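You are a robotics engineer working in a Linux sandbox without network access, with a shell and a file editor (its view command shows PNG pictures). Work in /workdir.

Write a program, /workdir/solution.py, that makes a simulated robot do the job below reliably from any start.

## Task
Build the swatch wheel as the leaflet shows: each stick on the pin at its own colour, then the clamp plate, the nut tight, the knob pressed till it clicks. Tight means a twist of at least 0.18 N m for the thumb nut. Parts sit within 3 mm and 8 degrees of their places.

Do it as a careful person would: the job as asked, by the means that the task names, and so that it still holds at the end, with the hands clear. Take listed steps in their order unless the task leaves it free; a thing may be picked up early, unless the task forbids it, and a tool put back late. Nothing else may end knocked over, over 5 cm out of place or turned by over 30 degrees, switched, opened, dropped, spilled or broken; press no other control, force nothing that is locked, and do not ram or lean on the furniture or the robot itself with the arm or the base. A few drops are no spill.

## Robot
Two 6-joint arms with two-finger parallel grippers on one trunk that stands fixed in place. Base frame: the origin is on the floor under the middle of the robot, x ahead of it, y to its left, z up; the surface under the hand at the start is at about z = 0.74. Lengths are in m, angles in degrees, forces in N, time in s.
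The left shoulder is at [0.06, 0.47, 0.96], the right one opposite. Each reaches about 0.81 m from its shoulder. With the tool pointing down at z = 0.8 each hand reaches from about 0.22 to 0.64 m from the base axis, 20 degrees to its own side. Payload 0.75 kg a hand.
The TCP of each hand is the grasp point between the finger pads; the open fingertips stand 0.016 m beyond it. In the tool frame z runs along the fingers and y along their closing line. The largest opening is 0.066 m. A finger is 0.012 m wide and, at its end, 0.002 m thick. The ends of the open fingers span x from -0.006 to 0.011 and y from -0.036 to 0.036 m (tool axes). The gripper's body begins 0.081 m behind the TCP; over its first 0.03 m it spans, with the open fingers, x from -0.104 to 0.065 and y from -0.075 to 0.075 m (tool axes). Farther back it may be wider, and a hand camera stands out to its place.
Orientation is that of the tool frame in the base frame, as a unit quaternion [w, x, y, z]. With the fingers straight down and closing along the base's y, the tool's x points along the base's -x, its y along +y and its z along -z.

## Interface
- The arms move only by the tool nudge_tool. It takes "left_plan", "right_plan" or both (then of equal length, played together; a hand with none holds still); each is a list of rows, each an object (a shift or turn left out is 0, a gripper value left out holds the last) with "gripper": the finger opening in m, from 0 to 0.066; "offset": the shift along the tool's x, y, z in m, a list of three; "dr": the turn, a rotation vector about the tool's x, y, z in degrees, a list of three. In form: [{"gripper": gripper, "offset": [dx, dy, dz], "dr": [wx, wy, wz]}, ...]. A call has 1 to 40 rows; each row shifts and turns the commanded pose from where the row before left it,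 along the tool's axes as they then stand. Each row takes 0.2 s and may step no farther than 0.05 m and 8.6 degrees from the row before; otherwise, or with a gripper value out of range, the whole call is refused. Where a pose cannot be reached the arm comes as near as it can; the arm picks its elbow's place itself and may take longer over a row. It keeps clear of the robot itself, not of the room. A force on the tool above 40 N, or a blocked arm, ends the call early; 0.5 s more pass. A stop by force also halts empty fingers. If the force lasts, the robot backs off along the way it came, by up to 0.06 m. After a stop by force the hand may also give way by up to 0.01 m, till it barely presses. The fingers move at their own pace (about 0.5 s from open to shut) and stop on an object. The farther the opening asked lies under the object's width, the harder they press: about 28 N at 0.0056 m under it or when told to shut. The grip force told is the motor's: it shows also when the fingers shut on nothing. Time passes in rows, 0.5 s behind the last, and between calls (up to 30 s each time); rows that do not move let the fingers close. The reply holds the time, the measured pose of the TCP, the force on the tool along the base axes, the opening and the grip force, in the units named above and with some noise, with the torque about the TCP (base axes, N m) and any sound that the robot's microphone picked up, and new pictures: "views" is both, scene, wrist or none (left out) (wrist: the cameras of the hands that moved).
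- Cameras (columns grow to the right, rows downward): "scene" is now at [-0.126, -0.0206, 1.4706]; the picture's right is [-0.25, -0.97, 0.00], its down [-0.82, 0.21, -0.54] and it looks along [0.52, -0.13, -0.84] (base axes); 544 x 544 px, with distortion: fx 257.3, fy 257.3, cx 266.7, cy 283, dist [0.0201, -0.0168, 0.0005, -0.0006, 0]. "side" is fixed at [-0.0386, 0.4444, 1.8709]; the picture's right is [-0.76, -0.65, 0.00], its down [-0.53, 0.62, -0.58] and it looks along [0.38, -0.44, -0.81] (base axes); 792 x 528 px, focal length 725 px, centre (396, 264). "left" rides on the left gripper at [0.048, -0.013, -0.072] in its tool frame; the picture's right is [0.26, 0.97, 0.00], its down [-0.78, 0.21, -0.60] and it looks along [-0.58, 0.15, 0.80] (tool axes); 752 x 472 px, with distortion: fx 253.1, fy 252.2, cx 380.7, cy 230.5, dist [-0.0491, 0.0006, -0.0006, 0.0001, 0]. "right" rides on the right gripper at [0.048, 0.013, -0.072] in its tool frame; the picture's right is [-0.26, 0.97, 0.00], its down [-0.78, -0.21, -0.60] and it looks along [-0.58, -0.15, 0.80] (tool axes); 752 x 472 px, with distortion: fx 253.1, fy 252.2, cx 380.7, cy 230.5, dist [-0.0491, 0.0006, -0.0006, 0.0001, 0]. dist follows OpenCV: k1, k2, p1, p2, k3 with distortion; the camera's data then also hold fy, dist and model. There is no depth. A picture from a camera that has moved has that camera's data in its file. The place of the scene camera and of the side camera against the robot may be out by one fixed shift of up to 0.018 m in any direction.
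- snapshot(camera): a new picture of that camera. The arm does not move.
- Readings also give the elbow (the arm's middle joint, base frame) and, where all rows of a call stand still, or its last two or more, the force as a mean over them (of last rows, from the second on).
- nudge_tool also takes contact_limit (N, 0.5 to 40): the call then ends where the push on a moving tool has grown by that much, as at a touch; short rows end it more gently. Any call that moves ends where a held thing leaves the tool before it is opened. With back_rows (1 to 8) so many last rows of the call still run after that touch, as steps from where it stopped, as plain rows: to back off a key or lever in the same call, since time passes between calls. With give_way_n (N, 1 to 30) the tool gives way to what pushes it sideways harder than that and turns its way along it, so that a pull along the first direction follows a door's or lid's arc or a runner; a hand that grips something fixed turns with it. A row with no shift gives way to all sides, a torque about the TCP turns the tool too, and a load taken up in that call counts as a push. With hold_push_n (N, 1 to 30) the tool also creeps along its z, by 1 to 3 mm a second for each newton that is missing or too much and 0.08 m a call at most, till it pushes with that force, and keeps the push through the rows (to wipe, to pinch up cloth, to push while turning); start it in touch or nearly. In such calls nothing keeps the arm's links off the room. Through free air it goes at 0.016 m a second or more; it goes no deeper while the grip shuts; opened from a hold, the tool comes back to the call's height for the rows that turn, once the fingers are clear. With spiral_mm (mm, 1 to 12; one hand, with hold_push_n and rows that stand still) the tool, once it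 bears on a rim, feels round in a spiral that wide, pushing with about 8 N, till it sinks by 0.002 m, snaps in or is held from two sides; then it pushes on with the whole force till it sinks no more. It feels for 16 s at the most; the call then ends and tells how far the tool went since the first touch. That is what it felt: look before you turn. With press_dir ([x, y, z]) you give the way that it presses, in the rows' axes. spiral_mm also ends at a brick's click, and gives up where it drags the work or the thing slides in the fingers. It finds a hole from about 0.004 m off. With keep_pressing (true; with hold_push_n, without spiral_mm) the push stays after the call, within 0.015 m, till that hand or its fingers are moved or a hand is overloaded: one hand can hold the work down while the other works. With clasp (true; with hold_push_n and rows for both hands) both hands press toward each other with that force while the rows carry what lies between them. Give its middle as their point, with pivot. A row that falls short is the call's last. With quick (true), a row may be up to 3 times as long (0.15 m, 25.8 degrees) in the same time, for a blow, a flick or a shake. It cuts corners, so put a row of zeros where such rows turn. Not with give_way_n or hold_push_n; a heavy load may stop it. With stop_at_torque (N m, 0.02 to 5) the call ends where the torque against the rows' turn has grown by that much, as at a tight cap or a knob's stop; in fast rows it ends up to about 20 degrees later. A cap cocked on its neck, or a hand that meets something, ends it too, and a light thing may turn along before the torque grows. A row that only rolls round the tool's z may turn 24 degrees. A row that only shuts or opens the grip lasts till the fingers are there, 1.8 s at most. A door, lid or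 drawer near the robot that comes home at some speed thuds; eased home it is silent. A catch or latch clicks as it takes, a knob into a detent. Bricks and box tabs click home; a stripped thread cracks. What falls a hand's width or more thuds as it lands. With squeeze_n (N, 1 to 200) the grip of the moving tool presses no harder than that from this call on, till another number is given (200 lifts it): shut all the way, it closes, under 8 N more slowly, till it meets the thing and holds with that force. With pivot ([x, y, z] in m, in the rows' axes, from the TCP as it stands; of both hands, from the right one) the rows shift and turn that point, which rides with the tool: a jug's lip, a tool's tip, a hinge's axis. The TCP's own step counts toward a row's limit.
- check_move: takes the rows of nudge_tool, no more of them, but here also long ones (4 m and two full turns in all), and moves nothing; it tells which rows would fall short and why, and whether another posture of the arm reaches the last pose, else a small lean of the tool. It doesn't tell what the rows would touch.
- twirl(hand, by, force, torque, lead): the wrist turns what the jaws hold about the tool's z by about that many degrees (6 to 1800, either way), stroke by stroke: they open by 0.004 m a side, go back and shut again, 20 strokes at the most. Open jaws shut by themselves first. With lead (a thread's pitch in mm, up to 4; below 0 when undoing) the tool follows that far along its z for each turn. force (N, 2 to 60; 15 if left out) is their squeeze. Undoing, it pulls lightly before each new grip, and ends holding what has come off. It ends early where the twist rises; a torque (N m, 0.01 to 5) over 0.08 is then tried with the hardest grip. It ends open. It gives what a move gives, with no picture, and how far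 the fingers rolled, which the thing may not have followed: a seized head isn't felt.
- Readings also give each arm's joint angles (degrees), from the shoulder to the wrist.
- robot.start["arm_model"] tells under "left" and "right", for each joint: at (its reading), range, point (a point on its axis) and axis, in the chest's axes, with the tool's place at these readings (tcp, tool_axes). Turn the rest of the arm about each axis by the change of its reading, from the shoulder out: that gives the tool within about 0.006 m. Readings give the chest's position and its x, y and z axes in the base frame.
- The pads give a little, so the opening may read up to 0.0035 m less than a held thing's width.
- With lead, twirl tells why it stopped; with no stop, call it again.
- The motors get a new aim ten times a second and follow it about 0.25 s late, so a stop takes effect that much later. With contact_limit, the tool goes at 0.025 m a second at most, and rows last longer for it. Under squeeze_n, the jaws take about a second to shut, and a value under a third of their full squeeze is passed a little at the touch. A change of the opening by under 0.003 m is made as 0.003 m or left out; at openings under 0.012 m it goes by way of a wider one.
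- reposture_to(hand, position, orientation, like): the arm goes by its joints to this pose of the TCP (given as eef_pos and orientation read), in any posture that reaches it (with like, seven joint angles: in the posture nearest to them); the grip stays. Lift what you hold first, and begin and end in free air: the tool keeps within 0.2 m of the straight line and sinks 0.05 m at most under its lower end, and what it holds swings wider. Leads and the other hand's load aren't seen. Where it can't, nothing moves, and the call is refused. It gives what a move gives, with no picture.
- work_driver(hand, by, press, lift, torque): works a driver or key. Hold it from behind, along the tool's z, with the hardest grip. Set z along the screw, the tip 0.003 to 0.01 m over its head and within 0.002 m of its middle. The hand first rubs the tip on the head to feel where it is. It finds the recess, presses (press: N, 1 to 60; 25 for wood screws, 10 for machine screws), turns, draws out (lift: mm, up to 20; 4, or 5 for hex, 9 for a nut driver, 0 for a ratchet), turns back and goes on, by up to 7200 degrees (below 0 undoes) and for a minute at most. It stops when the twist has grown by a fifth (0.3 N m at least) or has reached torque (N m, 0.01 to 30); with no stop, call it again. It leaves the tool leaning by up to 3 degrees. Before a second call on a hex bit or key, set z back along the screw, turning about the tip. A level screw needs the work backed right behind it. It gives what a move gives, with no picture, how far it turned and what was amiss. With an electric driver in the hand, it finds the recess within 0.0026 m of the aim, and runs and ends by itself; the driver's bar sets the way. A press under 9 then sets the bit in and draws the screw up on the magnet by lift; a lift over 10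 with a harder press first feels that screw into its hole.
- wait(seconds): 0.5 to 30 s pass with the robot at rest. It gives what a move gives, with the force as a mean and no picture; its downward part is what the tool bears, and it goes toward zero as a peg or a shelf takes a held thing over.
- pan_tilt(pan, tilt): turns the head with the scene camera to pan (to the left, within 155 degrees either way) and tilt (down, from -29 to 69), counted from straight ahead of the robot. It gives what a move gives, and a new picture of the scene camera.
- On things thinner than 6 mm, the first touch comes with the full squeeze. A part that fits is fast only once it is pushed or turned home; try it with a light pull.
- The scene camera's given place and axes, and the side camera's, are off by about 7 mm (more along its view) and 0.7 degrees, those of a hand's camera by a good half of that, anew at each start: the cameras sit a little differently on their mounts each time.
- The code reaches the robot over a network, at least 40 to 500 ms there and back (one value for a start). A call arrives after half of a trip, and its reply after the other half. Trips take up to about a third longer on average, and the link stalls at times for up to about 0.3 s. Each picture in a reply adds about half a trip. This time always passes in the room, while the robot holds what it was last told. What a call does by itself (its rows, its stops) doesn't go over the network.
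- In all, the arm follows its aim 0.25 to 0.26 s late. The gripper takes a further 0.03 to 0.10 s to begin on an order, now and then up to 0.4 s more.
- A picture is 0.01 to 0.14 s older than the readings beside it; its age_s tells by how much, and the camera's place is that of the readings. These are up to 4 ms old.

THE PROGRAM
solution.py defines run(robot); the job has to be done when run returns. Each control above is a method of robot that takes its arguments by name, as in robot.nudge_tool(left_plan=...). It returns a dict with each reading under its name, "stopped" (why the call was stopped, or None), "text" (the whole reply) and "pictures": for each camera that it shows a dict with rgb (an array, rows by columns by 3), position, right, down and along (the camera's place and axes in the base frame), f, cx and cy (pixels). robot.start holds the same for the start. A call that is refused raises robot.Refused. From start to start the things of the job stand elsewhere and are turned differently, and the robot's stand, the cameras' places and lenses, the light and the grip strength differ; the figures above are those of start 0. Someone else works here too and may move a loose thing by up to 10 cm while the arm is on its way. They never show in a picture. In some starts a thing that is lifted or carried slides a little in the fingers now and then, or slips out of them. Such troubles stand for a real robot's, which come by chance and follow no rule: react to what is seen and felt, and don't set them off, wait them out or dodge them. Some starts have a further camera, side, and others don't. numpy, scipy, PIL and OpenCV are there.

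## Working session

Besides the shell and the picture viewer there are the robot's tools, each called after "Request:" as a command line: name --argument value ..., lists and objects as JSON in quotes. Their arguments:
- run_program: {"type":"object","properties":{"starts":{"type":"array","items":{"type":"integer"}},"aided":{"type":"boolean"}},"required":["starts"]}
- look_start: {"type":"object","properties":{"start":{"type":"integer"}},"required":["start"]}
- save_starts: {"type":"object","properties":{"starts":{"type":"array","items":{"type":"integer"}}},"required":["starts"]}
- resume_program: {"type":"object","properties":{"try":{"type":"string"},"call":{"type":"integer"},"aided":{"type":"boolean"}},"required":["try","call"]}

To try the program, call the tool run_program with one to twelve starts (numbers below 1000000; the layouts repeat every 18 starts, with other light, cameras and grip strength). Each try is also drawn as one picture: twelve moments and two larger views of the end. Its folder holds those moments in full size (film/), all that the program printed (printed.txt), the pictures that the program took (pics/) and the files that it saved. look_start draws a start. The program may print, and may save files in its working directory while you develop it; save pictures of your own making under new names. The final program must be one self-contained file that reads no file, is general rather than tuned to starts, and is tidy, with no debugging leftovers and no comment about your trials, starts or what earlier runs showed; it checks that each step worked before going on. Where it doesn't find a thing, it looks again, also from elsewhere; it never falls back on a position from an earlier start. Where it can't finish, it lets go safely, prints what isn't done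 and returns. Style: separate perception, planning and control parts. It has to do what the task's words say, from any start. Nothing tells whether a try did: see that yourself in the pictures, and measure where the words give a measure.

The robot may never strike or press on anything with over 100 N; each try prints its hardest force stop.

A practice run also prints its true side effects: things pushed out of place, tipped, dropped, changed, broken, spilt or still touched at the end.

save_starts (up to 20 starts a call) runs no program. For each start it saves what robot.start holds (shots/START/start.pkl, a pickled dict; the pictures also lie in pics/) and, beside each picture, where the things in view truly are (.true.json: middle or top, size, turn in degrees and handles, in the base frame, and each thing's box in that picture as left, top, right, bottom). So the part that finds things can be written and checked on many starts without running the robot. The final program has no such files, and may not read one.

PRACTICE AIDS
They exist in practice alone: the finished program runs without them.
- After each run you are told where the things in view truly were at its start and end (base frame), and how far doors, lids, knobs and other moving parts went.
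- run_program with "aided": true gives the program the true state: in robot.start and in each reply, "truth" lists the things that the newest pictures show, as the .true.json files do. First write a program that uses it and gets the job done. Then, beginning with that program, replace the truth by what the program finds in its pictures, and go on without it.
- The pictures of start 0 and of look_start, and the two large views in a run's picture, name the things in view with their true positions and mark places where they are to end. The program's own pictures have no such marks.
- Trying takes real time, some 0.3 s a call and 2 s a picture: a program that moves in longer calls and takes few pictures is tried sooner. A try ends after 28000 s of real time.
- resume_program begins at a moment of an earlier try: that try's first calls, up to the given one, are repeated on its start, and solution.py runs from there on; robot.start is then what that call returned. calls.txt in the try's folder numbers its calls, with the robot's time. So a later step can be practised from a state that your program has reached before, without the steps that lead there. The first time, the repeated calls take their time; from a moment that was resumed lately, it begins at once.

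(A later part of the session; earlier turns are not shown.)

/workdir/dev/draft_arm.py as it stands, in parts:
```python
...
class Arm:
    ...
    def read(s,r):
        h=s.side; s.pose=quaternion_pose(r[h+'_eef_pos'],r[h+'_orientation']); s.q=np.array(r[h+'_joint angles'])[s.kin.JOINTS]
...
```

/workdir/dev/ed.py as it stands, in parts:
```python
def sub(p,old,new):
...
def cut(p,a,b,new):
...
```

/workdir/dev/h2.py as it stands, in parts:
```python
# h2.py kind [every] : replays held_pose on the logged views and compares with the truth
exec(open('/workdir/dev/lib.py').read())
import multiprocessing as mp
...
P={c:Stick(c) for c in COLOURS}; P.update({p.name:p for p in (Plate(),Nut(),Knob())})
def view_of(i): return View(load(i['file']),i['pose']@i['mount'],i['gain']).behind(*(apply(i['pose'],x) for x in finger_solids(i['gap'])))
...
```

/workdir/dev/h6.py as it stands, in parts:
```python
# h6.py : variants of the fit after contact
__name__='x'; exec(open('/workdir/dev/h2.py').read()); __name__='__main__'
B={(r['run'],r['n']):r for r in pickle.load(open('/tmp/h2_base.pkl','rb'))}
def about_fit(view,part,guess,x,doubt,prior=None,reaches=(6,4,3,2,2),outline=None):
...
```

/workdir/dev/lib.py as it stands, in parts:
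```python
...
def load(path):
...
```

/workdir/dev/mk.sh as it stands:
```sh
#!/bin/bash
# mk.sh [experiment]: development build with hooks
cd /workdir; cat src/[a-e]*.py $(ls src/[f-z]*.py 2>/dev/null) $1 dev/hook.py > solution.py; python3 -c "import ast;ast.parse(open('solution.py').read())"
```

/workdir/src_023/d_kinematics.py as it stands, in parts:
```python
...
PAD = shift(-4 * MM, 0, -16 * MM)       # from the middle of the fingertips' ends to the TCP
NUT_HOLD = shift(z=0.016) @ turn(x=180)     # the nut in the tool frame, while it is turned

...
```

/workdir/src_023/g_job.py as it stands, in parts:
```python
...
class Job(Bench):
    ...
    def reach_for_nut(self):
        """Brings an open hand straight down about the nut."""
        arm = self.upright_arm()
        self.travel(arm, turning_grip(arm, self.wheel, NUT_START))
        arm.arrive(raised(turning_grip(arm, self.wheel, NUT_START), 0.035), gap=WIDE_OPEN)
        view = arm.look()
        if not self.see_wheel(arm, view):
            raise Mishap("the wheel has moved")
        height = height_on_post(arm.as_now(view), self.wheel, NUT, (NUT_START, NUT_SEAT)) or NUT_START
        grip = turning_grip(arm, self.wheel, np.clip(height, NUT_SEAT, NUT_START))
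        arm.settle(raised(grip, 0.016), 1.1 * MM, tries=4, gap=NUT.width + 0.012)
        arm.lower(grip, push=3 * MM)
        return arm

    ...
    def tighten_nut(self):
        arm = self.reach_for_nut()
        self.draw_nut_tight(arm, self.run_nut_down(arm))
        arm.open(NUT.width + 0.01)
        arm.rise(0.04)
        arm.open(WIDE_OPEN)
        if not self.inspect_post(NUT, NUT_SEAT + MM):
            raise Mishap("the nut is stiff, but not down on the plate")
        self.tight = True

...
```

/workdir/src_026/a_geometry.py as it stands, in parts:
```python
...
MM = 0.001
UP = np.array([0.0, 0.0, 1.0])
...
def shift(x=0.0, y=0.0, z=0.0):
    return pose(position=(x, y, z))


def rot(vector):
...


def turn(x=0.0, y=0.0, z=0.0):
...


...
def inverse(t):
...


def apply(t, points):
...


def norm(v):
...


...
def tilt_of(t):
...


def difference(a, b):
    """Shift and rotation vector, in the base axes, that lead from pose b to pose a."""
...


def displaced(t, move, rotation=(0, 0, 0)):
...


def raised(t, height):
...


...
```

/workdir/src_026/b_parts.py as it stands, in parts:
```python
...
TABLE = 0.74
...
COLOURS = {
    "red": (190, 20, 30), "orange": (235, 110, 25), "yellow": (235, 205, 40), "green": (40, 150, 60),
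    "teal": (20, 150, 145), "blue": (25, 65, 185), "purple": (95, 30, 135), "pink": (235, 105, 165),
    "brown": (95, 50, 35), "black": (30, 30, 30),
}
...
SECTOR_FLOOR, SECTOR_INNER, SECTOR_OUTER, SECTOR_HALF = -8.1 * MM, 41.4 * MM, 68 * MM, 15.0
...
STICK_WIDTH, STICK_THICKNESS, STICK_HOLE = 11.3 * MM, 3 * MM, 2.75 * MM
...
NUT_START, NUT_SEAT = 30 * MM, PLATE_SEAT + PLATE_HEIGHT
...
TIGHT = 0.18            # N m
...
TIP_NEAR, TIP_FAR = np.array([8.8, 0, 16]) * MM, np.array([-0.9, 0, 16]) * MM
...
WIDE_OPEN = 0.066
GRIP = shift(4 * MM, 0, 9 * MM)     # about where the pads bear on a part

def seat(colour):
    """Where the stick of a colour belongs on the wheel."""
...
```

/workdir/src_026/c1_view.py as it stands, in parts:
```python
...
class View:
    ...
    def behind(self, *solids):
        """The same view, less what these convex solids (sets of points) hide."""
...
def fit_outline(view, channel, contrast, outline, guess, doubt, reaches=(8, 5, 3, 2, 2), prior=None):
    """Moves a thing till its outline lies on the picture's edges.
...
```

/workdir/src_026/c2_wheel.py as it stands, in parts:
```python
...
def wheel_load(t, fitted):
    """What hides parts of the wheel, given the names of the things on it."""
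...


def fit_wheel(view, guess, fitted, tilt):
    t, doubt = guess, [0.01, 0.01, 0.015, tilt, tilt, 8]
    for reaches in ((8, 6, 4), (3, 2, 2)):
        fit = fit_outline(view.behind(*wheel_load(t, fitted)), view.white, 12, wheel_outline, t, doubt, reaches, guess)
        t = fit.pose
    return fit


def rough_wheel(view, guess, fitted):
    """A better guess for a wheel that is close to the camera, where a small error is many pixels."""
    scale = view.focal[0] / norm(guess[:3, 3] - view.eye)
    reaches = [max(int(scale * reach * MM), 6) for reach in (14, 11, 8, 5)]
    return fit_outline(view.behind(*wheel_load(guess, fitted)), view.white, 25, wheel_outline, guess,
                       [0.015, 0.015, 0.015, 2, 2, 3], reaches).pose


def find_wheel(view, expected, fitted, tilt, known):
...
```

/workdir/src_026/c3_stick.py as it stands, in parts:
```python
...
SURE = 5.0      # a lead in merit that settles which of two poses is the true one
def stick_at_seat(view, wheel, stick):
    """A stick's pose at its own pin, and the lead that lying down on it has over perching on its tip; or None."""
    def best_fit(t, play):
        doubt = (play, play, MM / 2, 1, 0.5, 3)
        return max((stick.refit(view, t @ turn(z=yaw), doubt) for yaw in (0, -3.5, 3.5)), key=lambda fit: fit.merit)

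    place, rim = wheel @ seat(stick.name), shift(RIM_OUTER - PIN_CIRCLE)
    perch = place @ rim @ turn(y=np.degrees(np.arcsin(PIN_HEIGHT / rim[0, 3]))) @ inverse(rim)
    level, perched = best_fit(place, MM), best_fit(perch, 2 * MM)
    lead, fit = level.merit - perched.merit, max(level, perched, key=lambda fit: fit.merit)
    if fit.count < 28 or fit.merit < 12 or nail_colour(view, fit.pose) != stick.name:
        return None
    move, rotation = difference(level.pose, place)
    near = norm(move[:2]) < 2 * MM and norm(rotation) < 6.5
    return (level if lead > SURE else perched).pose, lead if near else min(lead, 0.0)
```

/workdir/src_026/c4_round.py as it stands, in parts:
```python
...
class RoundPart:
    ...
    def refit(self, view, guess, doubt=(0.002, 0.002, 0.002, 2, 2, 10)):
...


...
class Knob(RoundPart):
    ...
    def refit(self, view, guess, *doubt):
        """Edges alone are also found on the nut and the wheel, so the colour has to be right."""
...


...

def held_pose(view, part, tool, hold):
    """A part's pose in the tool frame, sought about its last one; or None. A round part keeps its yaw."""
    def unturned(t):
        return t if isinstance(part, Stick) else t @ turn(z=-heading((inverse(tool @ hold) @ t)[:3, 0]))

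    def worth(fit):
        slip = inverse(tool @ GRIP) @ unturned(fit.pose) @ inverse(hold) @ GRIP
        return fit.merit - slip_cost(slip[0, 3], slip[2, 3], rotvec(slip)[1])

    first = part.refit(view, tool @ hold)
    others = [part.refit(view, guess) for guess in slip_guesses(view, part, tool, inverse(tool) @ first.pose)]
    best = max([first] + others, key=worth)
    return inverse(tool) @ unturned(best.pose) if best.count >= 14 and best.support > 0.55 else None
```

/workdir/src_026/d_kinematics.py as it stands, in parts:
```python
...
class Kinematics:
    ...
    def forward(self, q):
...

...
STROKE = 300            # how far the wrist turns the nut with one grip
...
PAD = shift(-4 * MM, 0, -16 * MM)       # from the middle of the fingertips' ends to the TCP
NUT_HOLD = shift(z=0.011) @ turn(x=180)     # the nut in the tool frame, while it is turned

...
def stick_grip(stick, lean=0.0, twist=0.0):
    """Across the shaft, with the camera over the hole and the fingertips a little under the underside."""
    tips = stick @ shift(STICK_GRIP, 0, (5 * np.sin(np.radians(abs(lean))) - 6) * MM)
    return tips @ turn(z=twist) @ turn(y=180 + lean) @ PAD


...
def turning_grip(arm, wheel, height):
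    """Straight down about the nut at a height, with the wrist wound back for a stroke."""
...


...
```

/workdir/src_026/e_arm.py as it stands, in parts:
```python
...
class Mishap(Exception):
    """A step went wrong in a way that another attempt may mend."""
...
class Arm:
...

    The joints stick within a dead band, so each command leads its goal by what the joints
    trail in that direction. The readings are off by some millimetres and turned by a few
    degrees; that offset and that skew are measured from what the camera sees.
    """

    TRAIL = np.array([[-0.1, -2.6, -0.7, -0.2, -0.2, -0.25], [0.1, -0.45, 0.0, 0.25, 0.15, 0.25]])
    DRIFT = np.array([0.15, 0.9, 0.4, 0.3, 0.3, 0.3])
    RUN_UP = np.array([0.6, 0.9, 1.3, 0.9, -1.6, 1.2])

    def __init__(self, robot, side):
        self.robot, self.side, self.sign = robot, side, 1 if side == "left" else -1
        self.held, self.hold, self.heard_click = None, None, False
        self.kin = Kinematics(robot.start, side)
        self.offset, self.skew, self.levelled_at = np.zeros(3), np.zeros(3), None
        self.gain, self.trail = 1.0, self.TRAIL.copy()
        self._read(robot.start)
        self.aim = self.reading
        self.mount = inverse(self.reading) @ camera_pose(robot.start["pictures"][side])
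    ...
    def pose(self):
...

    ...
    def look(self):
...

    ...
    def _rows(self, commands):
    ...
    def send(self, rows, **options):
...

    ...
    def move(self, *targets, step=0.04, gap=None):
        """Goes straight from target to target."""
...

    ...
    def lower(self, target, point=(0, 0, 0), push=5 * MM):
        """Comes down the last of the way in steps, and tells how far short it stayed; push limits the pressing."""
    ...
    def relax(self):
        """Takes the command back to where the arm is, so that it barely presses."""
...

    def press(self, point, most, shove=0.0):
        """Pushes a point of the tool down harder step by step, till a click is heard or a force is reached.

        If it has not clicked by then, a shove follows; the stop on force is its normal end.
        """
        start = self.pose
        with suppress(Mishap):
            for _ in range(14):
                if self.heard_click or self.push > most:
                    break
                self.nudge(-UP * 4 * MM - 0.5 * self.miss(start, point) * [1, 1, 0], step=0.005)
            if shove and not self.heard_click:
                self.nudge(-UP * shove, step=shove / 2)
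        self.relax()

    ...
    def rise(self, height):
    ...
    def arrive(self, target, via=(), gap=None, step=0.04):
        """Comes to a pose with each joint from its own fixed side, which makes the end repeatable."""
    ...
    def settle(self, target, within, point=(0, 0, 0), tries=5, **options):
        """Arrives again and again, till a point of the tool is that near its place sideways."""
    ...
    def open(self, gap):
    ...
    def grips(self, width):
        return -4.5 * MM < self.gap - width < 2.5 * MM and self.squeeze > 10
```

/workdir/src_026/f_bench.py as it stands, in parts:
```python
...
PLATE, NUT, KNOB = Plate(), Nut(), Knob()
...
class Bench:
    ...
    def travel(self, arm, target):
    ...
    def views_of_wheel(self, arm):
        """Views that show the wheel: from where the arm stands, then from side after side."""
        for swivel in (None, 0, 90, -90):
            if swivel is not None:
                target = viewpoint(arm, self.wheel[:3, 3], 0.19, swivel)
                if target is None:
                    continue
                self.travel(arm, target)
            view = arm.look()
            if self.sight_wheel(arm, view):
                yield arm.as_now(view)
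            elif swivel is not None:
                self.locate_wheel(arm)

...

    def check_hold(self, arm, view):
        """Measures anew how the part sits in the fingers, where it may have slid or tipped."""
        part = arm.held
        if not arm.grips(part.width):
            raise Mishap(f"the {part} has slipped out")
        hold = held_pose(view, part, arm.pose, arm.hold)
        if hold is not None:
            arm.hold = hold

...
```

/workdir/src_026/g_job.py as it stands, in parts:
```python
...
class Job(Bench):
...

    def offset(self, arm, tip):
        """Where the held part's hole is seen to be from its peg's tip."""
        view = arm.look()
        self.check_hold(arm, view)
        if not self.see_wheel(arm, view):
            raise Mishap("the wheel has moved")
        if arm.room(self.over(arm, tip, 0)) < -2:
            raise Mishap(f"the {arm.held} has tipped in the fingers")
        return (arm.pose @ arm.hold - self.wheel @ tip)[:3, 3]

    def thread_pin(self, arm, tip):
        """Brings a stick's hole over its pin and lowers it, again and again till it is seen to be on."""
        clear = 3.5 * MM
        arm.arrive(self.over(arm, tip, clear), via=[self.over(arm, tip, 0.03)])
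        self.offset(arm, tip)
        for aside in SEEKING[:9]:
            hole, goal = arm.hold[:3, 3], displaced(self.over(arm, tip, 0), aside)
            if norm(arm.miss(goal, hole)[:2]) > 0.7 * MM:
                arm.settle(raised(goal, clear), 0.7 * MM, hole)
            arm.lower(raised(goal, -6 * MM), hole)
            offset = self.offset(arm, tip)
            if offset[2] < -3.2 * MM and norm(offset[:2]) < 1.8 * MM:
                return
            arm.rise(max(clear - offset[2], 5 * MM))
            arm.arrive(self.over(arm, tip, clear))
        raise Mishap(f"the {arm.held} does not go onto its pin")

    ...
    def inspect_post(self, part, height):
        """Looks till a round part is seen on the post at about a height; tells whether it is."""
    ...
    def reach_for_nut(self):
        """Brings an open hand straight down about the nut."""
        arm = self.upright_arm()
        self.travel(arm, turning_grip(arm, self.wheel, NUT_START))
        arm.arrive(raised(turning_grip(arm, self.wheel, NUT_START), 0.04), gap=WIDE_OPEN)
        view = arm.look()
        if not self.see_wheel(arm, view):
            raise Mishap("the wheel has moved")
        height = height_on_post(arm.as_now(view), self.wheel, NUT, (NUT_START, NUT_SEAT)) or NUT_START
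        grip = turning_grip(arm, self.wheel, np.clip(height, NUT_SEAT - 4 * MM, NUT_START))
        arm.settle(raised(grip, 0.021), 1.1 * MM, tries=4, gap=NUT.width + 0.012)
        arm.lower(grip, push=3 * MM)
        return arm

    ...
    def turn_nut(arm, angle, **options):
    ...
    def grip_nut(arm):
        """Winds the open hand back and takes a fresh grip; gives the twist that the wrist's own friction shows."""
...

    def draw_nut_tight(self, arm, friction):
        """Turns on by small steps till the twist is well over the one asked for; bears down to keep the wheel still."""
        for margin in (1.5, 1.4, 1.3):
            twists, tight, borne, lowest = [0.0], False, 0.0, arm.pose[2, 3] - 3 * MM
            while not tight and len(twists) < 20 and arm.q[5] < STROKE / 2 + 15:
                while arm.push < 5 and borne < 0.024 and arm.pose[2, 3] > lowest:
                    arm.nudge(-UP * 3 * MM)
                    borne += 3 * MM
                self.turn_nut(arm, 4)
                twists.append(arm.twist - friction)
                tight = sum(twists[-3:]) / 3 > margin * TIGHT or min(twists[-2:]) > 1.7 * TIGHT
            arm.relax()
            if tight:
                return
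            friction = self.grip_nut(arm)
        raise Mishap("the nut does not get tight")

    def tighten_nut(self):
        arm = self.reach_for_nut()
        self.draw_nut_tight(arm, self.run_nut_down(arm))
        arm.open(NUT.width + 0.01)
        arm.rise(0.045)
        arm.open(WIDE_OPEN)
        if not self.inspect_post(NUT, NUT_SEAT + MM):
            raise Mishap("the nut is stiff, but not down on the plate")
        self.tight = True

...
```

```bash
cd /workdir; cat > /tmp/e1.py <<'E'
import sys; sys.path.insert(0,'/workdir/dev')
from ed import *
cut('src/c2_wheel.py','def fit_wheel(','def rough_wheel','''def fit_wheel(view, guess, fitted, tilt):
    """The rim's wall can pass for the sectors' border, so a poor fit is also tried nearer and farther."""
    def refined(t, reaches=(3, 2, 2)):
        return fit_outline(view.behind(*wheel_load(t, fitted)), view.white, 12, wheel_outline, t,
                           [0.01, 0.01, 0.015, tilt, tilt, 8], reaches, guess)

    fit = refined(refined(guess, (8, 6, 4)).pose)
    if 0.5 < fit.support < 0.87:
        ray = apply(fit.pose, UP * SECTOR_FLOOR) - view.eye
        other = max((refined(displaced(fit.pose, ray * lift / ray[2])) for lift in (-6 * MM, 6 * MM)),
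                    key=lambda fit: fit.support)
        return other if other.support > fit.support + 0.02 else fit
    return fit


''')
sub('src/c3_stick.py','''    move, rotation = difference(level.pose, place)
    near = norm(move[:2]) < 2 * MM and norm(rotation) < 6.5
    return (level if lead > SURE else perched).pose, lead if near else min(lead, 0.0)
''','''    move, rotation = difference(level.pose, place)
    if norm(move[:2]) > 2 * MM or norm(rotation) > 6.5:
        lead = min(lead, 0.0)
    return (level if lead > SURE else perched).pose, lead
''')
sub('src/c4_round.py','''def held_pose(view, part, tool, hold):
    """A part's pose in the tool frame, sought about its last one; or None. A round part keeps its yaw."""
''','''def tipped_fit(view, stick, tool, hold):
    """A held stick after a touch, which tips it about the pads but hardly shifts it."""
    pivot = np.array([(inverse(hold) @ GRIP)[0, 3] + MM, 0, STICK_THICKNESS / 2])

    def outline(eye):
        return stick.outline(eye + pivot) - [[pivot], [0 * pivot], [0 * pivot]]

    doubt, channel = (0.7 * MM, 0.5 * MM, 0.25 * MM, 1, 3, 1), stick.channel(view)
    fits = {pitch: fit_outline(view, channel, stick.contrast, outline, tool @ hold @ shift(*pivot) @ turn(y=pitch),
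                               doubt, (6, 4, 3, 2, 2)) for pitch in (0, 4, 8, 12, -4)}
    best = fits[max(fits, key=lambda pitch: fits[pitch].merit - abs(pitch) / 4)]
    return best._replace(pose=best.pose @ shift(*-pivot))


def held_pose(view, part, tool, hold, touched=False):
    """A part's pose in the tool frame, sought about its last one; or None. A round part keeps its yaw."""
''')
sub('src/c4_round.py','''    best = max([first] + others, key=worth)
''','''    best = max([first] + others, key=worth)
    if touched and (tipped := tipped_fit(view, part, tool, hold)).merit > best.merit - 2 * SURE:
        best = tipped
''')
sub('src/b_parts.py','GRIP = shift(4 * MM, 0, 9 * MM) ','GRIP = shift(4 * MM, 0, 9 * MM) ')
sub('src/d_kinematics.py','(5 * np.sin(np.radians(abs(lean))) - 6) * MM','(5 * np.sin(np.radians(abs(lean))) - 4) * MM')
sub('src/d_kinematics.py','NUT_HOLD = shift(z=0.011)','NUT_HOLD = shift(z=0.016)')
sub('src/e_arm.py','''    RUN_UP = np.array([0.6, 0.9, 1.3, 0.9, -1.6, 1.2])
''','''    RUN_UP = np.array([0.6, 0.9, 1.3, 0.9, -1.6, 1.2])
    GIVE = np.array([0, 0.22, 0.1, 0, 0, 0])        # for each newton that the hand presses down
''')
sub('src/e_arm.py','''    def press(self, point''','''    def bear_down(self, force):
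        """Presses down by the shoulder and the elbow alone, since the other joints would push sideways."""
        lead = np.where(self.GIVE, self.trail[1] + force * self.GIVE, self.trail.mean(0))
        self.send(self._rows([self.kin.forward(self.q + lead)]) + [{}])

    def press(self, point''')
sub('src/e_arm.py','return -4.5 * MM < self.gap - width < 2.5 * MM','return -max(4.5 * MM, width / 4.5) < self.gap - width < 2.5 * MM')
sub('src/f_bench.py','''    def check_hold(self, arm, view):''','''    def check_hold(self, arm, view, touched=False):''')
sub('src/f_bench.py','held_pose(view, part, arm.pose, arm.hold)','held_pose(view, part, arm.pose, arm.hold, touched)')
sub('src/f_bench.py','''        self.travel(arm, target)
        arm.arrive(raised(target, 0.015))
        arm.lower(raised(target, -4 * MM), push=3 * MM)
''','''        self.travel(arm, target)
        target = raised(target, max(TABLE - apply(target, [TIP_NEAR, TIP_FAR])[:, 2].min(), 0))
        arm.arrive(raised(target, 0.015))
        arm.lower(raised(target, -2 * MM), push=2 * MM)
''')
sub('src/g_job.py','''    def offset(self, arm, tip):
        """Where the held part's hole is seen to be from its peg's tip."""
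        view = arm.look()
        self.check_hold(arm, view)
''','''    def offset(self, arm, tip, touched=False):
        """Where the held part's hole is seen to be from its peg's tip."""
        view = arm.look()
        self.check_hold(arm, view, touched)
''')
sub('src/g_job.py','''            offset = self.offset(arm, tip)
            if offset[2] < -3.2 * MM and norm(offset[:2]) < 1.8 * MM:''','''            offset = self.offset(arm, tip, touched=True)
            if offset[2] < -3.2 * MM and norm(offset[:2]) < 2.5 * MM:''')
sub('src/g_job.py','turning_grip(arm, self.wheel, NUT_START), 0.04)','turning_grip(arm, self.wheel, NUT_START), 0.035)')
sub('src/g_job.py','np.clip(height, NUT_SEAT - 4 * MM, NUT_START)','np.clip(height, NUT_SEAT, NUT_START)')
sub('src/g_job.py','arm.settle(raised(grip, 0.021), 1.1 * MM','arm.settle(raised(grip, 0.016), 1.1 * MM')
sub('src/g_job.py','''        arm.rise(0.045)
        arm.open(WIDE_OPEN)
        if not self.inspect_post(NUT''','''        arm.rise(0.04)
        arm.open(WIDE_OPEN)
        if not self.inspect_post(NUT''')
cut('src/g_job.py','    def draw_nut_tight','    def tighten_nut','''    def draw_nut_tight(self, arm, friction):
        """Turns on by small steps till the twist is well over the one asked for; bears down to keep the wheel still.

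        The twist reads noisily, so the fewer readings vouch for it, the higher their mean has to be.
        """
        lowest = arm.pose[2, 3] - 4 * MM
        for force, share in ((3, 1.0), (4.5, 0.95), (6, 0.9)):
            arm.bear_down(force)
            twists, tight = [0.0], False
            while not tight and len(twists) < 18 and arm.q[5] < STROKE / 2 + 15 and arm.pose[2, 3] > lowest:
                self.turn_nut(arm, 4)
                twists.append(arm.twist - friction)
                tight = any(sum(twists[-count:]) / count > share * margin * TIGHT
                            for count, margin in ((2, 1.7), (3, 1.4), (5, 1.25)))
            arm.relax()
            if tight:
                return
            if arm.pose[2, 3] <= lowest:
                raise Mishap("the fingers have slid down the nut")
            friction = self.grip_nut(arm)
        raise Mishap("the nut does not get tight")

''')
E
python3 /tmp/e1.py; cat dev/h2.py | head -60
```

```text
# h2.py kind [every] : replays held_pose on the logged views and compares with the truth
exec(open('/workdir/dev/lib.py').read())
import multiprocessing as mp
cv2.setNumThreads(1)
if os.path.exists('/workdir/dev/try.py') and os.environ.get('TRY'): exec(open('/workdir/dev/try.py').read())
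P={c:Stick(c) for c in COLOURS}; P.update({p.name:p for p in (Plate(),Nut(),Knob())})
def view_of(i): return View(load(i['file']),i['pose']@i['mount'],i['gain']).behind(*(apply(i['pose'],x) for x in finger_solids(i['gap'])))
def replay(s):
    part,hold,res=P[s['name']],s['hold'],[]
    for i in s['views'][:14]:
        v=view_of(i); t0=time.process_time(); h=held_pose(v,part,i['pose'],hold); t0=time.process_time()-t0; hold=hold if h is None else h
        r=dict(run=s['run'][5:],name=s['name'],n=i['n'],ok=h is not None,hold=hold,t=t0,err=None)
        if i['wheel'] is not None:
            rel=inverse(i['wheel'])@i['pose']@hold; mid=apply(rel,(0.037,0,0.003) if s['name'] in COLOURS else (0,0,part.height/2))
            e=mid-rot([0,0,-i['wyaw']-90])@i['rel']
            if s['name'] in COLOURS: e=e@seat(s['name'])[:3,:3]
            r.update(err=e*1e3,tilt=tilt_of(rel),true=i['true']['tilt'],pitch=np.degrees(rel[2,0]),high=i['rel'][2])
        res.append(r)
    return res
S=sum((pickle.load(open('/workdir/dev/h_%s.pkl'%k,'rb')) for k in os.environ.get('SETS','abcd')),[])
if __name__=='__main__':
    kind=sys.argv[1]; S=[s for s in S if (s['name'] in COLOURS if kind=='stick' else kind in s['name'])][::int(sys.argv[2]) if len(sys.argv)>2 else 1]
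    with mp.Pool(2) as p: R=sum(p.map(replay,S,4),[])
    pickle.dump(R,open('/tmp/h2.pkl','wb')); Q=[r for r in R if r['err'] is not None and r['high']<0.06+0.05*(kind!='stick')]
    d=np.array([r['tilt']-r['true'] for r in Q]); E=np.array([r['err'] for r in Q])
    print(len(R),'views',sum(not r['ok'] for r in R),'none; time %.2f'%np.mean([r['t'] for r in R]),len(Q),'tilt err mean %.2f rms %.2f >2.5: %d >4: %d'%(d.mean(),np.sqrt((d**2).mean()),(abs(d)>2.5).sum(),(abs(d)>4).sum()),'pos',E.mean(0).round(2),E.std(0).round(2),'>2.5mm',(norm(E-E.mean(0))>2.5).sum())
    for r in sorted(Q,key=lambda r:-abs(r['tilt']-r['true'])-norm(r['err']))[:int(os.environ.get('N',12))]: print(' ',r['run'],r['name'],r['n'],r['ok'],'tilt %.1f (%.1f) true %d'%(r['tilt'],r['pitch'],r['true']),r['err'].round(1),show(r['hold']))
```

```bash
cd /workdir; export OMP_NUM_THREADS=1; sed -i 's/(inverse(hold) @ GRIP)\[0, 3\] + MM, 0/(inverse(hold) @ GRIP)[0, 3], 0/' src/c4_round.py; cat > dev/h7.py <<'E'
# h7.py : tipped fit against the loose fit, by their merits
__name__='x'; exec(open('/workdir/dev/h2.py').read()); __name__='__main__'
B={(r['run'],r['n']):r for r in pickle.load(open('/tmp/h2_base.pkl','rb'))}
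def rep(s):
    part=P[s['name']]; run=s['run'][5:]; res=[]; V=s['views']
    for a,i in zip(V[2:7],V[3:8]):
        if i['wheel'] is None or i['rel'][2]>0.02 or i['gap']<9.3*MM: continue
        v=view_of(i); h0=B[(run,a['n'])]['hold']; hl=B[(run,i['n'])]['hold']
        t=tipped_fit(v,part,i['pose'],h0); l=part.refit(v,i['pose']@hl)
        r=dict(run=run,n=i['n'],true=i['true']['tilt'],d=l.merit-t.merit,sup=t.support,first=a is V[2])
        for k,h in (('t',inverse(i['pose'])@t.pose),('l',hl)):
            rel=inverse(i['wheel'])@i['pose']@h; e=(apply(rel,(0.037,0,0.003))-rot([0,0,-i['wyaw']-90])@i['rel'])@seat(s['name'])[:3,:3]
            r[k]=np.r_[e*1e3,tilt_of(rel)-r['true']]
        res.append(r)
    return res
S=[s for s in S if s['name'] in COLOURS and len(s['views'])>3]
with mp.Pool(2) as p: R=sum(p.map(rep,S,4),[])
pickle.dump(R,open('/tmp/h7.pkl','wb'))
for lo,hi in ((-99,0),(0,2),(2,4),(4,6),(6,10),(10,15),(15,99)):
    sel=[r for r in R if lo<=r['d']<hi and r['first']]
    if sel: print(lo,hi,len(sel),*('%s %s'%(k,np.sqrt((np.array([r[k]-[0,0,0.5,0] for r in sel])**2).mean(0)).round(2)) for k in 'tl'))
E
ls -la /tmp/h2_base.pkl && time python3 dev/h7.py
```

```text
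-rw-r--r-- 1 agent agent 566072 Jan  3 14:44 /tmp/h2_base.pkl
-99 0 150 t [0.62 0.58 0.95 0.98] l [0.67 0.59 0.99 0.99]
0 2 209 t [0.59 0.56 0.9  0.99] l [0.63 0.55 0.93 0.98]
2 4 15 t [0.53 0.68 1.02 1.13] l [0.87 0.65 0.81 1.04]
4 6 7 t [0.57 0.73 1.22 1.67] l [0.71 0.86 1.83 1.34]
6 10 1 t [1.62 0.6  0.09 0.25] l [0.54 0.77 1.19 0.13]
real	0m52.740s
user	1m38.489s
sys	0m3.709s
```

```bash
cd /workdir; dev/mk.sh; cp -r src src_027
```

```text
(no output)
```

Request:
run_program --starts '[28,39,47,57,60,61,62,63,64,65,66,67]' --aided true

```text
start 28: the program ran to its end; ended at 282 s after 150 calls; force stops 0; side effects: none; picture: runs/027_start28/film.png
truly, at the start (base frame, m): swatch wheel base middle [0.573, 0.079, 0.784], turned -142.0 degrees; swatch stick middle [0.495, -0.21, 0.759], turned -180.0 degrees; swatch stick middle [0.516, 0.36, 0.759], turned 175.0 degrees; swatch stick middle [0.495, -0.14, 0.759], turned -180.0 degrees; swatch stick middle [0.509, 0.291, 0.759], turned 175.0 degrees; swatch stick middle [0.495, -0.28, 0.759], turned -180.0 degrees; swatch stick middle [0.519, 0.395, 0.759], turned 175.0 degrees; swatch stick middle [0.495, -0.175, 0.759], turned -180.0 degrees; swatch stick middle [0.506, 0.256, 0.759], turned 175.0 degrees; swatch stick middle [0.495, -0.245, 0.759], turned -180.0 degrees; swatch stick middle [0.512, 0.326, 0.759], turned 175.0 degrees; clamp plate middle [0.617, 0.316, 0.756], turned -95.0 degrees; thumb nut middle [0.576, -0.181, 0.752], turned 100.0 degrees; gem knob middle [0.567, -0.355, 0.752], turned 96.0 degrees; right swatch board middle [0.545, -0.21, 0.748], turned -90.0 degrees; left swatch board middle [0.562, 0.321, 0.748], turned -95.0 degrees
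truly, at the end (base frame, m): swatch wheel base middle [0.306, 0.013, 0.784], turned -141.0 degrees; swatch stick middle [0.349, -0.041, 0.786], turned -51.0 degrees; swatch stick middle [0.31, -0.056, 0.786], turned -87.0 degrees; swatch stick middle [0.268, -0.045, 0.786], turned -123.0 degrees; swatch stick middle [0.509, 0.291, 0.759], turned 175.0 degrees; swatch stick middle [0.496, -0.28, 0.759], turned 180.0 degrees; swatch stick middle [0.519, 0.395, 0.759], turned 175.0 degrees; swatch stick middle [0.496, -0.175, 0.759], turned 180.0 degrees; swatch stick middle [0.506, 0.256, 0.759], turned 175.0 degrees; swatch stick middle [0.496, -0.245, 0.759], turned 180.0 degrees; swatch stick middle [0.512, 0.326, 0.759], turned 175.0 degrees; clamp plate middle [0.617, 0.316, 0.756], turned -95.0 degrees; thumb nut middle [0.576, -0.181, 0.752], turned 100.0 degrees; gem knob middle [0.567, -0.355, 0.752], turned 96.0 degrees; left swatch board middle [0.562, 0.321, 0.748], turned -95.0 degrees; right swatch board middle [0.545, -0.21, 0.748], turned -90.0 degrees
33.5 832.3] e [ 0.  -2.3 -0.2 -0.   0.  -0. ] q [  64   35   83   -1   62 -175] F [0.5, 1.1, -3.7] g 66.1 0 tw 0.01
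# fit_stick green
# take left green
Stopping: a place is out of reach
# recover
  [147 275] r 1 [276.3 -33.4 832.3] e [ 0.  -2.4 -0.2 -0.  -0.  -0. ] q [  64   35   83   -1   62 -175] F [0.5, 0.1, -4.6] g 66.1 0 tw -0.00
  [148 277] r 3 [276.8 -32.5 862.6] e [-0.  -2.6 -0.6  0.1  0.2 -0.1] q [  64   33   81   -1   66 -175] F [0.2, 0.6, -5.8] g 66.1 0 tw 0.02
  [149 278] r 3 [276.9 -31.9 875.6] e [-0.  -2.7 -0.5  0.1 -0.  -0. ] q [  64   32   80   -1   68 -175] F [0.1, 0.5, -6.1] g 66.1 0 tw 0.02
  [150 282] r repost [ 350.7 -460.1  899.2] e None q [  3  -3 127  -2  56   2] F [7.5, 0.8, 0.0] g 66.1 0 tw -0.02
Not done: the green stick is not fitted; the teal stick is not fitted; the blue stick is not fitted; the purple stick is not fitted; the pink stick is not fitted; the brown stick is not fitted; the black stick is not fitted; the clamp plate is not fitted; the thumb nut is not fitted; the gem knob is not fitted; the nut is not tight; the knob has not clicked
cpu 54

start 39: the program ran to its end; ended at 829 s after 554 calls; force stops 0; side effects: none; picture: runs/027_start39/film.png
truly, at the start (base frame, m): swatch wheel base middle [0.575, -0.034, 0.784], turned -161.0 degrees; swatch stick middle [0.495, -0.26, 0.759], turned 180.0 degrees; swatch stick middle [0.496, 0.295, 0.759], turned 180.0 degrees; swatch stick middle [0.495, -0.19, 0.759], turned 180.0 degrees; swatch stick middle [0.496, 0.225, 0.759], turned 180.0 degrees; swatch stick middle [0.495, -0.33, 0.759], turned 180.0 degrees; swatch stick middle [0.496, 0.33, 0.759], turned 180.0 degrees; swatch stick middle [0.495, -0.225, 0.759], turned 180.0 degrees; swatch stick middle [0.496, 0.19, 0.759], turned 180.0 degrees; swatch stick middle [0.495, -0.295, 0.759], turned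 180.0 degrees; swatch stick middle [0.496, 0.26, 0.759], turned 180.0 degrees; clamp plate middle [0.627, 0.213, 0.756], turned 150.0 degrees; thumb nut middle [0.625, -0.202, 0.752], turned 57.0 degrees; gem knob middle [0.534, -0.435, 0.752], turned -95.0 degrees; right swatch board middle [0.545, -0.26, 0.748], turned -90.0 degrees; left swatch board middle [0.545, 0.26, 0.748], turned -90.0 degrees
truly, at the end (base frame, m): swatch wheel base middle [0.296, -0.012, 0.784], turned 178.0 degrees; swatch stick middle [0.293, -0.081, 0.786], turned -93.0 degrees; swatch stick middle [0.253, -0.067, 0.786], turned -128.0 degrees; swatch stick middle [0.229, -0.03, 0.786], turned -164.0 degrees; swatch stick middle [0.23, 0.012, 0.786], turned 160.0 degrees; swatch stick middle [0.257, 0.046, 0.786], turned 124.0 degrees; swatch stick middle [0.298, 0.057, 0.786], turned 88.0 degrees; swatch stick middle [0.338, 0.043, 0.786], turned 52.0 degrees; swatch stick middle [0.362, 0.007, 0.786], turned 16.0 degrees; swatch stick middle [0.361, -0.035, 0.786], turned -21.0 degrees; swatch stick middle [0.335, -0.069, 0.786], turned -55.0 degrees; clamp plate middle [0.295, -0.011, 0.797], turned 99.0 degrees; thumb nut middle [0.296, -0.012, 0.812], turned 59.0 degrees; gem knob middle [0.296, -0.012, 0.833], turned -43.0 degrees; left swatch board middle [0.545, 0.26, 0.748], turned -90.0 degrees; right swatch board middle [0.545, -0.26, 0.748], turned -90.0 degrees
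.9, 3.1] g 0.0 26 tw 0.07
  [547 821] r 2 [299.6  -7.1 863.7] e [ 0.  -0.1 -0.2  0.2  0.   0.1] q [60 38 70  6 73 -3] F [0.2, -1.3, 3.9] g 0.0 26 tw 0.00
  [548 822] r 2 [299.9  -6.5 863.4] e [ 0.   0.2 -0.   0.2 -0.2  0.1] q [60 38 70  6 73 -3] F [2.6, 5.6, 13.8] g 0.0 26 tw 0.07
  [549 823] r 2 [299.5  -6.8 862.3] e [ 0.   0.5 -0.1  0.2 -0.4  0.1] q [60 38 71  6 72 -3] F [3.5, 4.2, 17.0] g 0.0 26 tw 0.00 heard: snap
  [550 824] r 2 [299.5  -7.1 862.4] e [-0.  -1.4 -0.3  0.1 -0.2 -0.1] q [60 38 70  6 72 -3] F [-0.4, -2.1, 2.1] g 0.0 26 tw 0.05
  [551 825] r 4 [299.5  -8.3 886.2] e [ 0.1 -2.6 -1.  -0.3  0.2  0.5] q [60 36 69  6 76 -2] F [0.6, 0.7, -5.2] g 0.0 25 tw 0.04
  [552 826] r 1 [299.8  -8.5 887.8] e [ 0.1 -2.5 -0.9 -0.2  0.  -0. ] q [60 36 68  6 76 -2] F [0.4, 0.1, -5.7] g 65.5 0 tw 0.03
# recover
  [553 827] r 1 [299.8  -8.5 887.8] e [ 0.1 -2.5 -0.9 -0.2  0.  -0. ] q [60 36 68  6 76 -2] F [-0.1, -1.3, -4.8] g 65.5 0 tw 0.00
  [554 829] r repost [ 352.6 -458.3  901.4] e None q [ -3  -5 127   7  58  -6] F [8.3, -0.1, -0.4] g 65.5 0 tw -0.05
The swatch wheel is built.
cpu 107

start 47: the program ran to its end; ended at 1049 s after 542 calls; force stops 0; side effects: none; picture: runs/027_start47/film.png
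truly, at the start (base frame, m): swatch wheel base middle [0.554, -0.09, 0.784], turned -100.0 degrees; swatch stick middle [0.495, -0.36, 0.759], turned 180.0 degrees; swatch stick middle [0.514, 0.198, 0.759], turned 170.0 degrees; swatch stick middle [0.495, -0.29, 0.759], turned 180.0 degrees; swatch stick middle [0.502, 0.129, 0.759], turned 170.0 degrees; swatch stick middle [0.495, -0.43, 0.759], turned 180.0 degrees; swatch stick middle [0.52, 0.233, 0.759], turned 170.0 degrees; swatch stick middle [0.495, -0.325, 0.759], turned 180.0 degrees; swatch stick middle [0.496, 0.095, 0.759], turned 170.0 degrees; swatch stick middle [0.495, -0.395, 0.759], turned 180.0 degrees; swatch stick middle [0.508, 0.164, 0.759], turned 170.0 degrees; clamp plate middle [0.611, 0.146, 0.756], turned -100.0 degrees; thumb nut middle [0.601, -0.299, 0.752], turned -127.0 degrees; gem knob middle [0.611, -0.5, 0.752], turned -144.0 degrees; right swatch board middle [0.545, -0.36, 0.748], turned -90.0 degrees; left swatch board middle [0.557, 0.155, 0.748], turned -100.0 degrees
truly, at the end (base frame, m): swatch wheel base middle [0.311, -0.031, 0.784], turned -103.0 degrees; swatch stick middle [0.379, -0.045, 0.786], turned -13.0 degrees; swatch stick middle [0.357, -0.083, 0.786], turned -47.0 degrees; swatch stick middle [0.318, -0.099, 0.786], turned -84.0 degrees; swatch stick middle [0.276, -0.091, 0.786], turned -120.0 degrees; swatch stick middle [0.247, -0.058, 0.786], turned -156.0 degrees; swatch stick middle [0.243, -0.016, 0.786], turned 169.0 degrees; swatch stick middle [0.265, 0.021, 0.786], turned 132.0 degrees; swatch stick middle [0.304, 0.039, 0.786], turned 95.0 degrees; swatch stick middle [0.346, 0.03, 0.786], turned 60.0 degrees; swatch stick middle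 [0.375, -0.003, 0.786], turned 24.0 degrees; clamp plate middle [0.31, -0.031, 0.797], turned -140.0 degrees; thumb nut middle [0.311, -0.031, 0.812], turned -130.0 degrees; gem knob middle [0.311, -0.031, 0.833], turned -82.0 degrees; right swatch board middle [0.545, -0.36, 0.748], turned -90.0 degrees; left swatch board middle [0.557, 0.155, 0.748], turned -100.0 degrees
.4] g 0.0 18 tw 0.05
  [535 1037] r 2 [314.1 -25.1 863.8] e [ 0.1 -0.3  0.   0.2 -0.2  0.3] q [61 38 72 -3 71  4] F [0.8, 0.8, 3.7] g 0.0 18 tw 0.06
  [536 1039] r 2 [314.5 -24.6 863.6] e [ 0.1 -0.   0.3  0.2 -0.6  0.4] q [61 38 72 -3 70  4] F [1.1, 2.8, 11.3] g 0.0 17 tw 0.03
  [537 1040] r 2 [314.7 -24.5 862.6] e [ 0.1  0.3  0.4  0.2 -0.7  0.3] q [61 38 72 -3 70  4] F [2.9, 3.5, 16.8] g 0.0 18 tw -0.02 heard: snap
  [538 1042] r 2 [314.6 -24.9 862.8] e [ 0.1 -1.6 -0.2 -0.  -0.4  0. ] q [61 38 72 -3 70  4] F [1.0, 0.8, 0.4] g 0.0 17 tw 0.01
  [539 1043] r 4 [314.7 -24.9 887.2] e [-0.  -2.7 -0.6  0.2  0.  -0.1] q [61 36 70 -3 74  3] F [0.8, 0.9, -5.3] g 0.0 17 tw -0.02
  [540 1045] r 1 [314.6 -24.7 887.8] e [-0.1 -2.7 -0.6  0.2  0.1 -0.1] q [61 36 70 -3 74  3] F [0.2, 2.0, -5.1] g 65.9 0 tw -0.03
# recover
  [541 1046] r 1 [314.6 -24.7 887.8] e [-0.1 -2.7 -0.6  0.2  0.1 -0.1] q [61 36 70 -3 74  3] F [0.1, 1.6, -4.2] g 65.9 0 tw 0.01
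  [542 1048] r repost [ 352.8 -460.2  901.2] e None q [  4  -4 127  -3  56   7] F [9.0, 0.9, -0.2] g 65.9 0 tw -0.01
The swatch wheel is built.
cpu 148

start 57: the program ran to its end; ended at 933 s after 614 calls; force stops 0; side effects: none; picture: runs/027_start57/film.png
truly, at the start (base frame, m): swatch wheel base middle [0.575, -0.034, 0.784], turned -161.0 degrees; swatch stick middle [0.495, -0.26, 0.759], turned 180.0 degrees; swatch stick middle [0.496, 0.295, 0.759], turned 180.0 degrees; swatch stick middle [0.495, -0.19, 0.759], turned 180.0 degrees; swatch stick middle [0.496, 0.225, 0.759], turned 180.0 degrees; swatch stick middle [0.495, -0.33, 0.759], turned 180.0 degrees; swatch stick middle [0.496, 0.33, 0.759], turned 180.0 degrees; swatch stick middle [0.495, -0.225, 0.759], turned 180.0 degrees; swatch stick middle [0.496, 0.19, 0.759], turned 180.0 degrees; swatch stick middle [0.495, -0.295, 0.759], turned 180.0 degrees; swatch stick middle [0.496, 0.26, 0.759], turned 180.0 degrees; clamp plate middle [0.627, 0.213, 0.756], turned 150.0 degrees; thumb nut middle [0.625, -0.202, 0.752], turned 57.0 degrees; gem knob middle [0.534, -0.435, 0.752], turned -95.0 degrees; right swatch board middle [0.545, -0.26, 0.748], turned -90.0 degrees; left swatch board middle [0.545, 0.26, 0.748], turned -90.0 degrees
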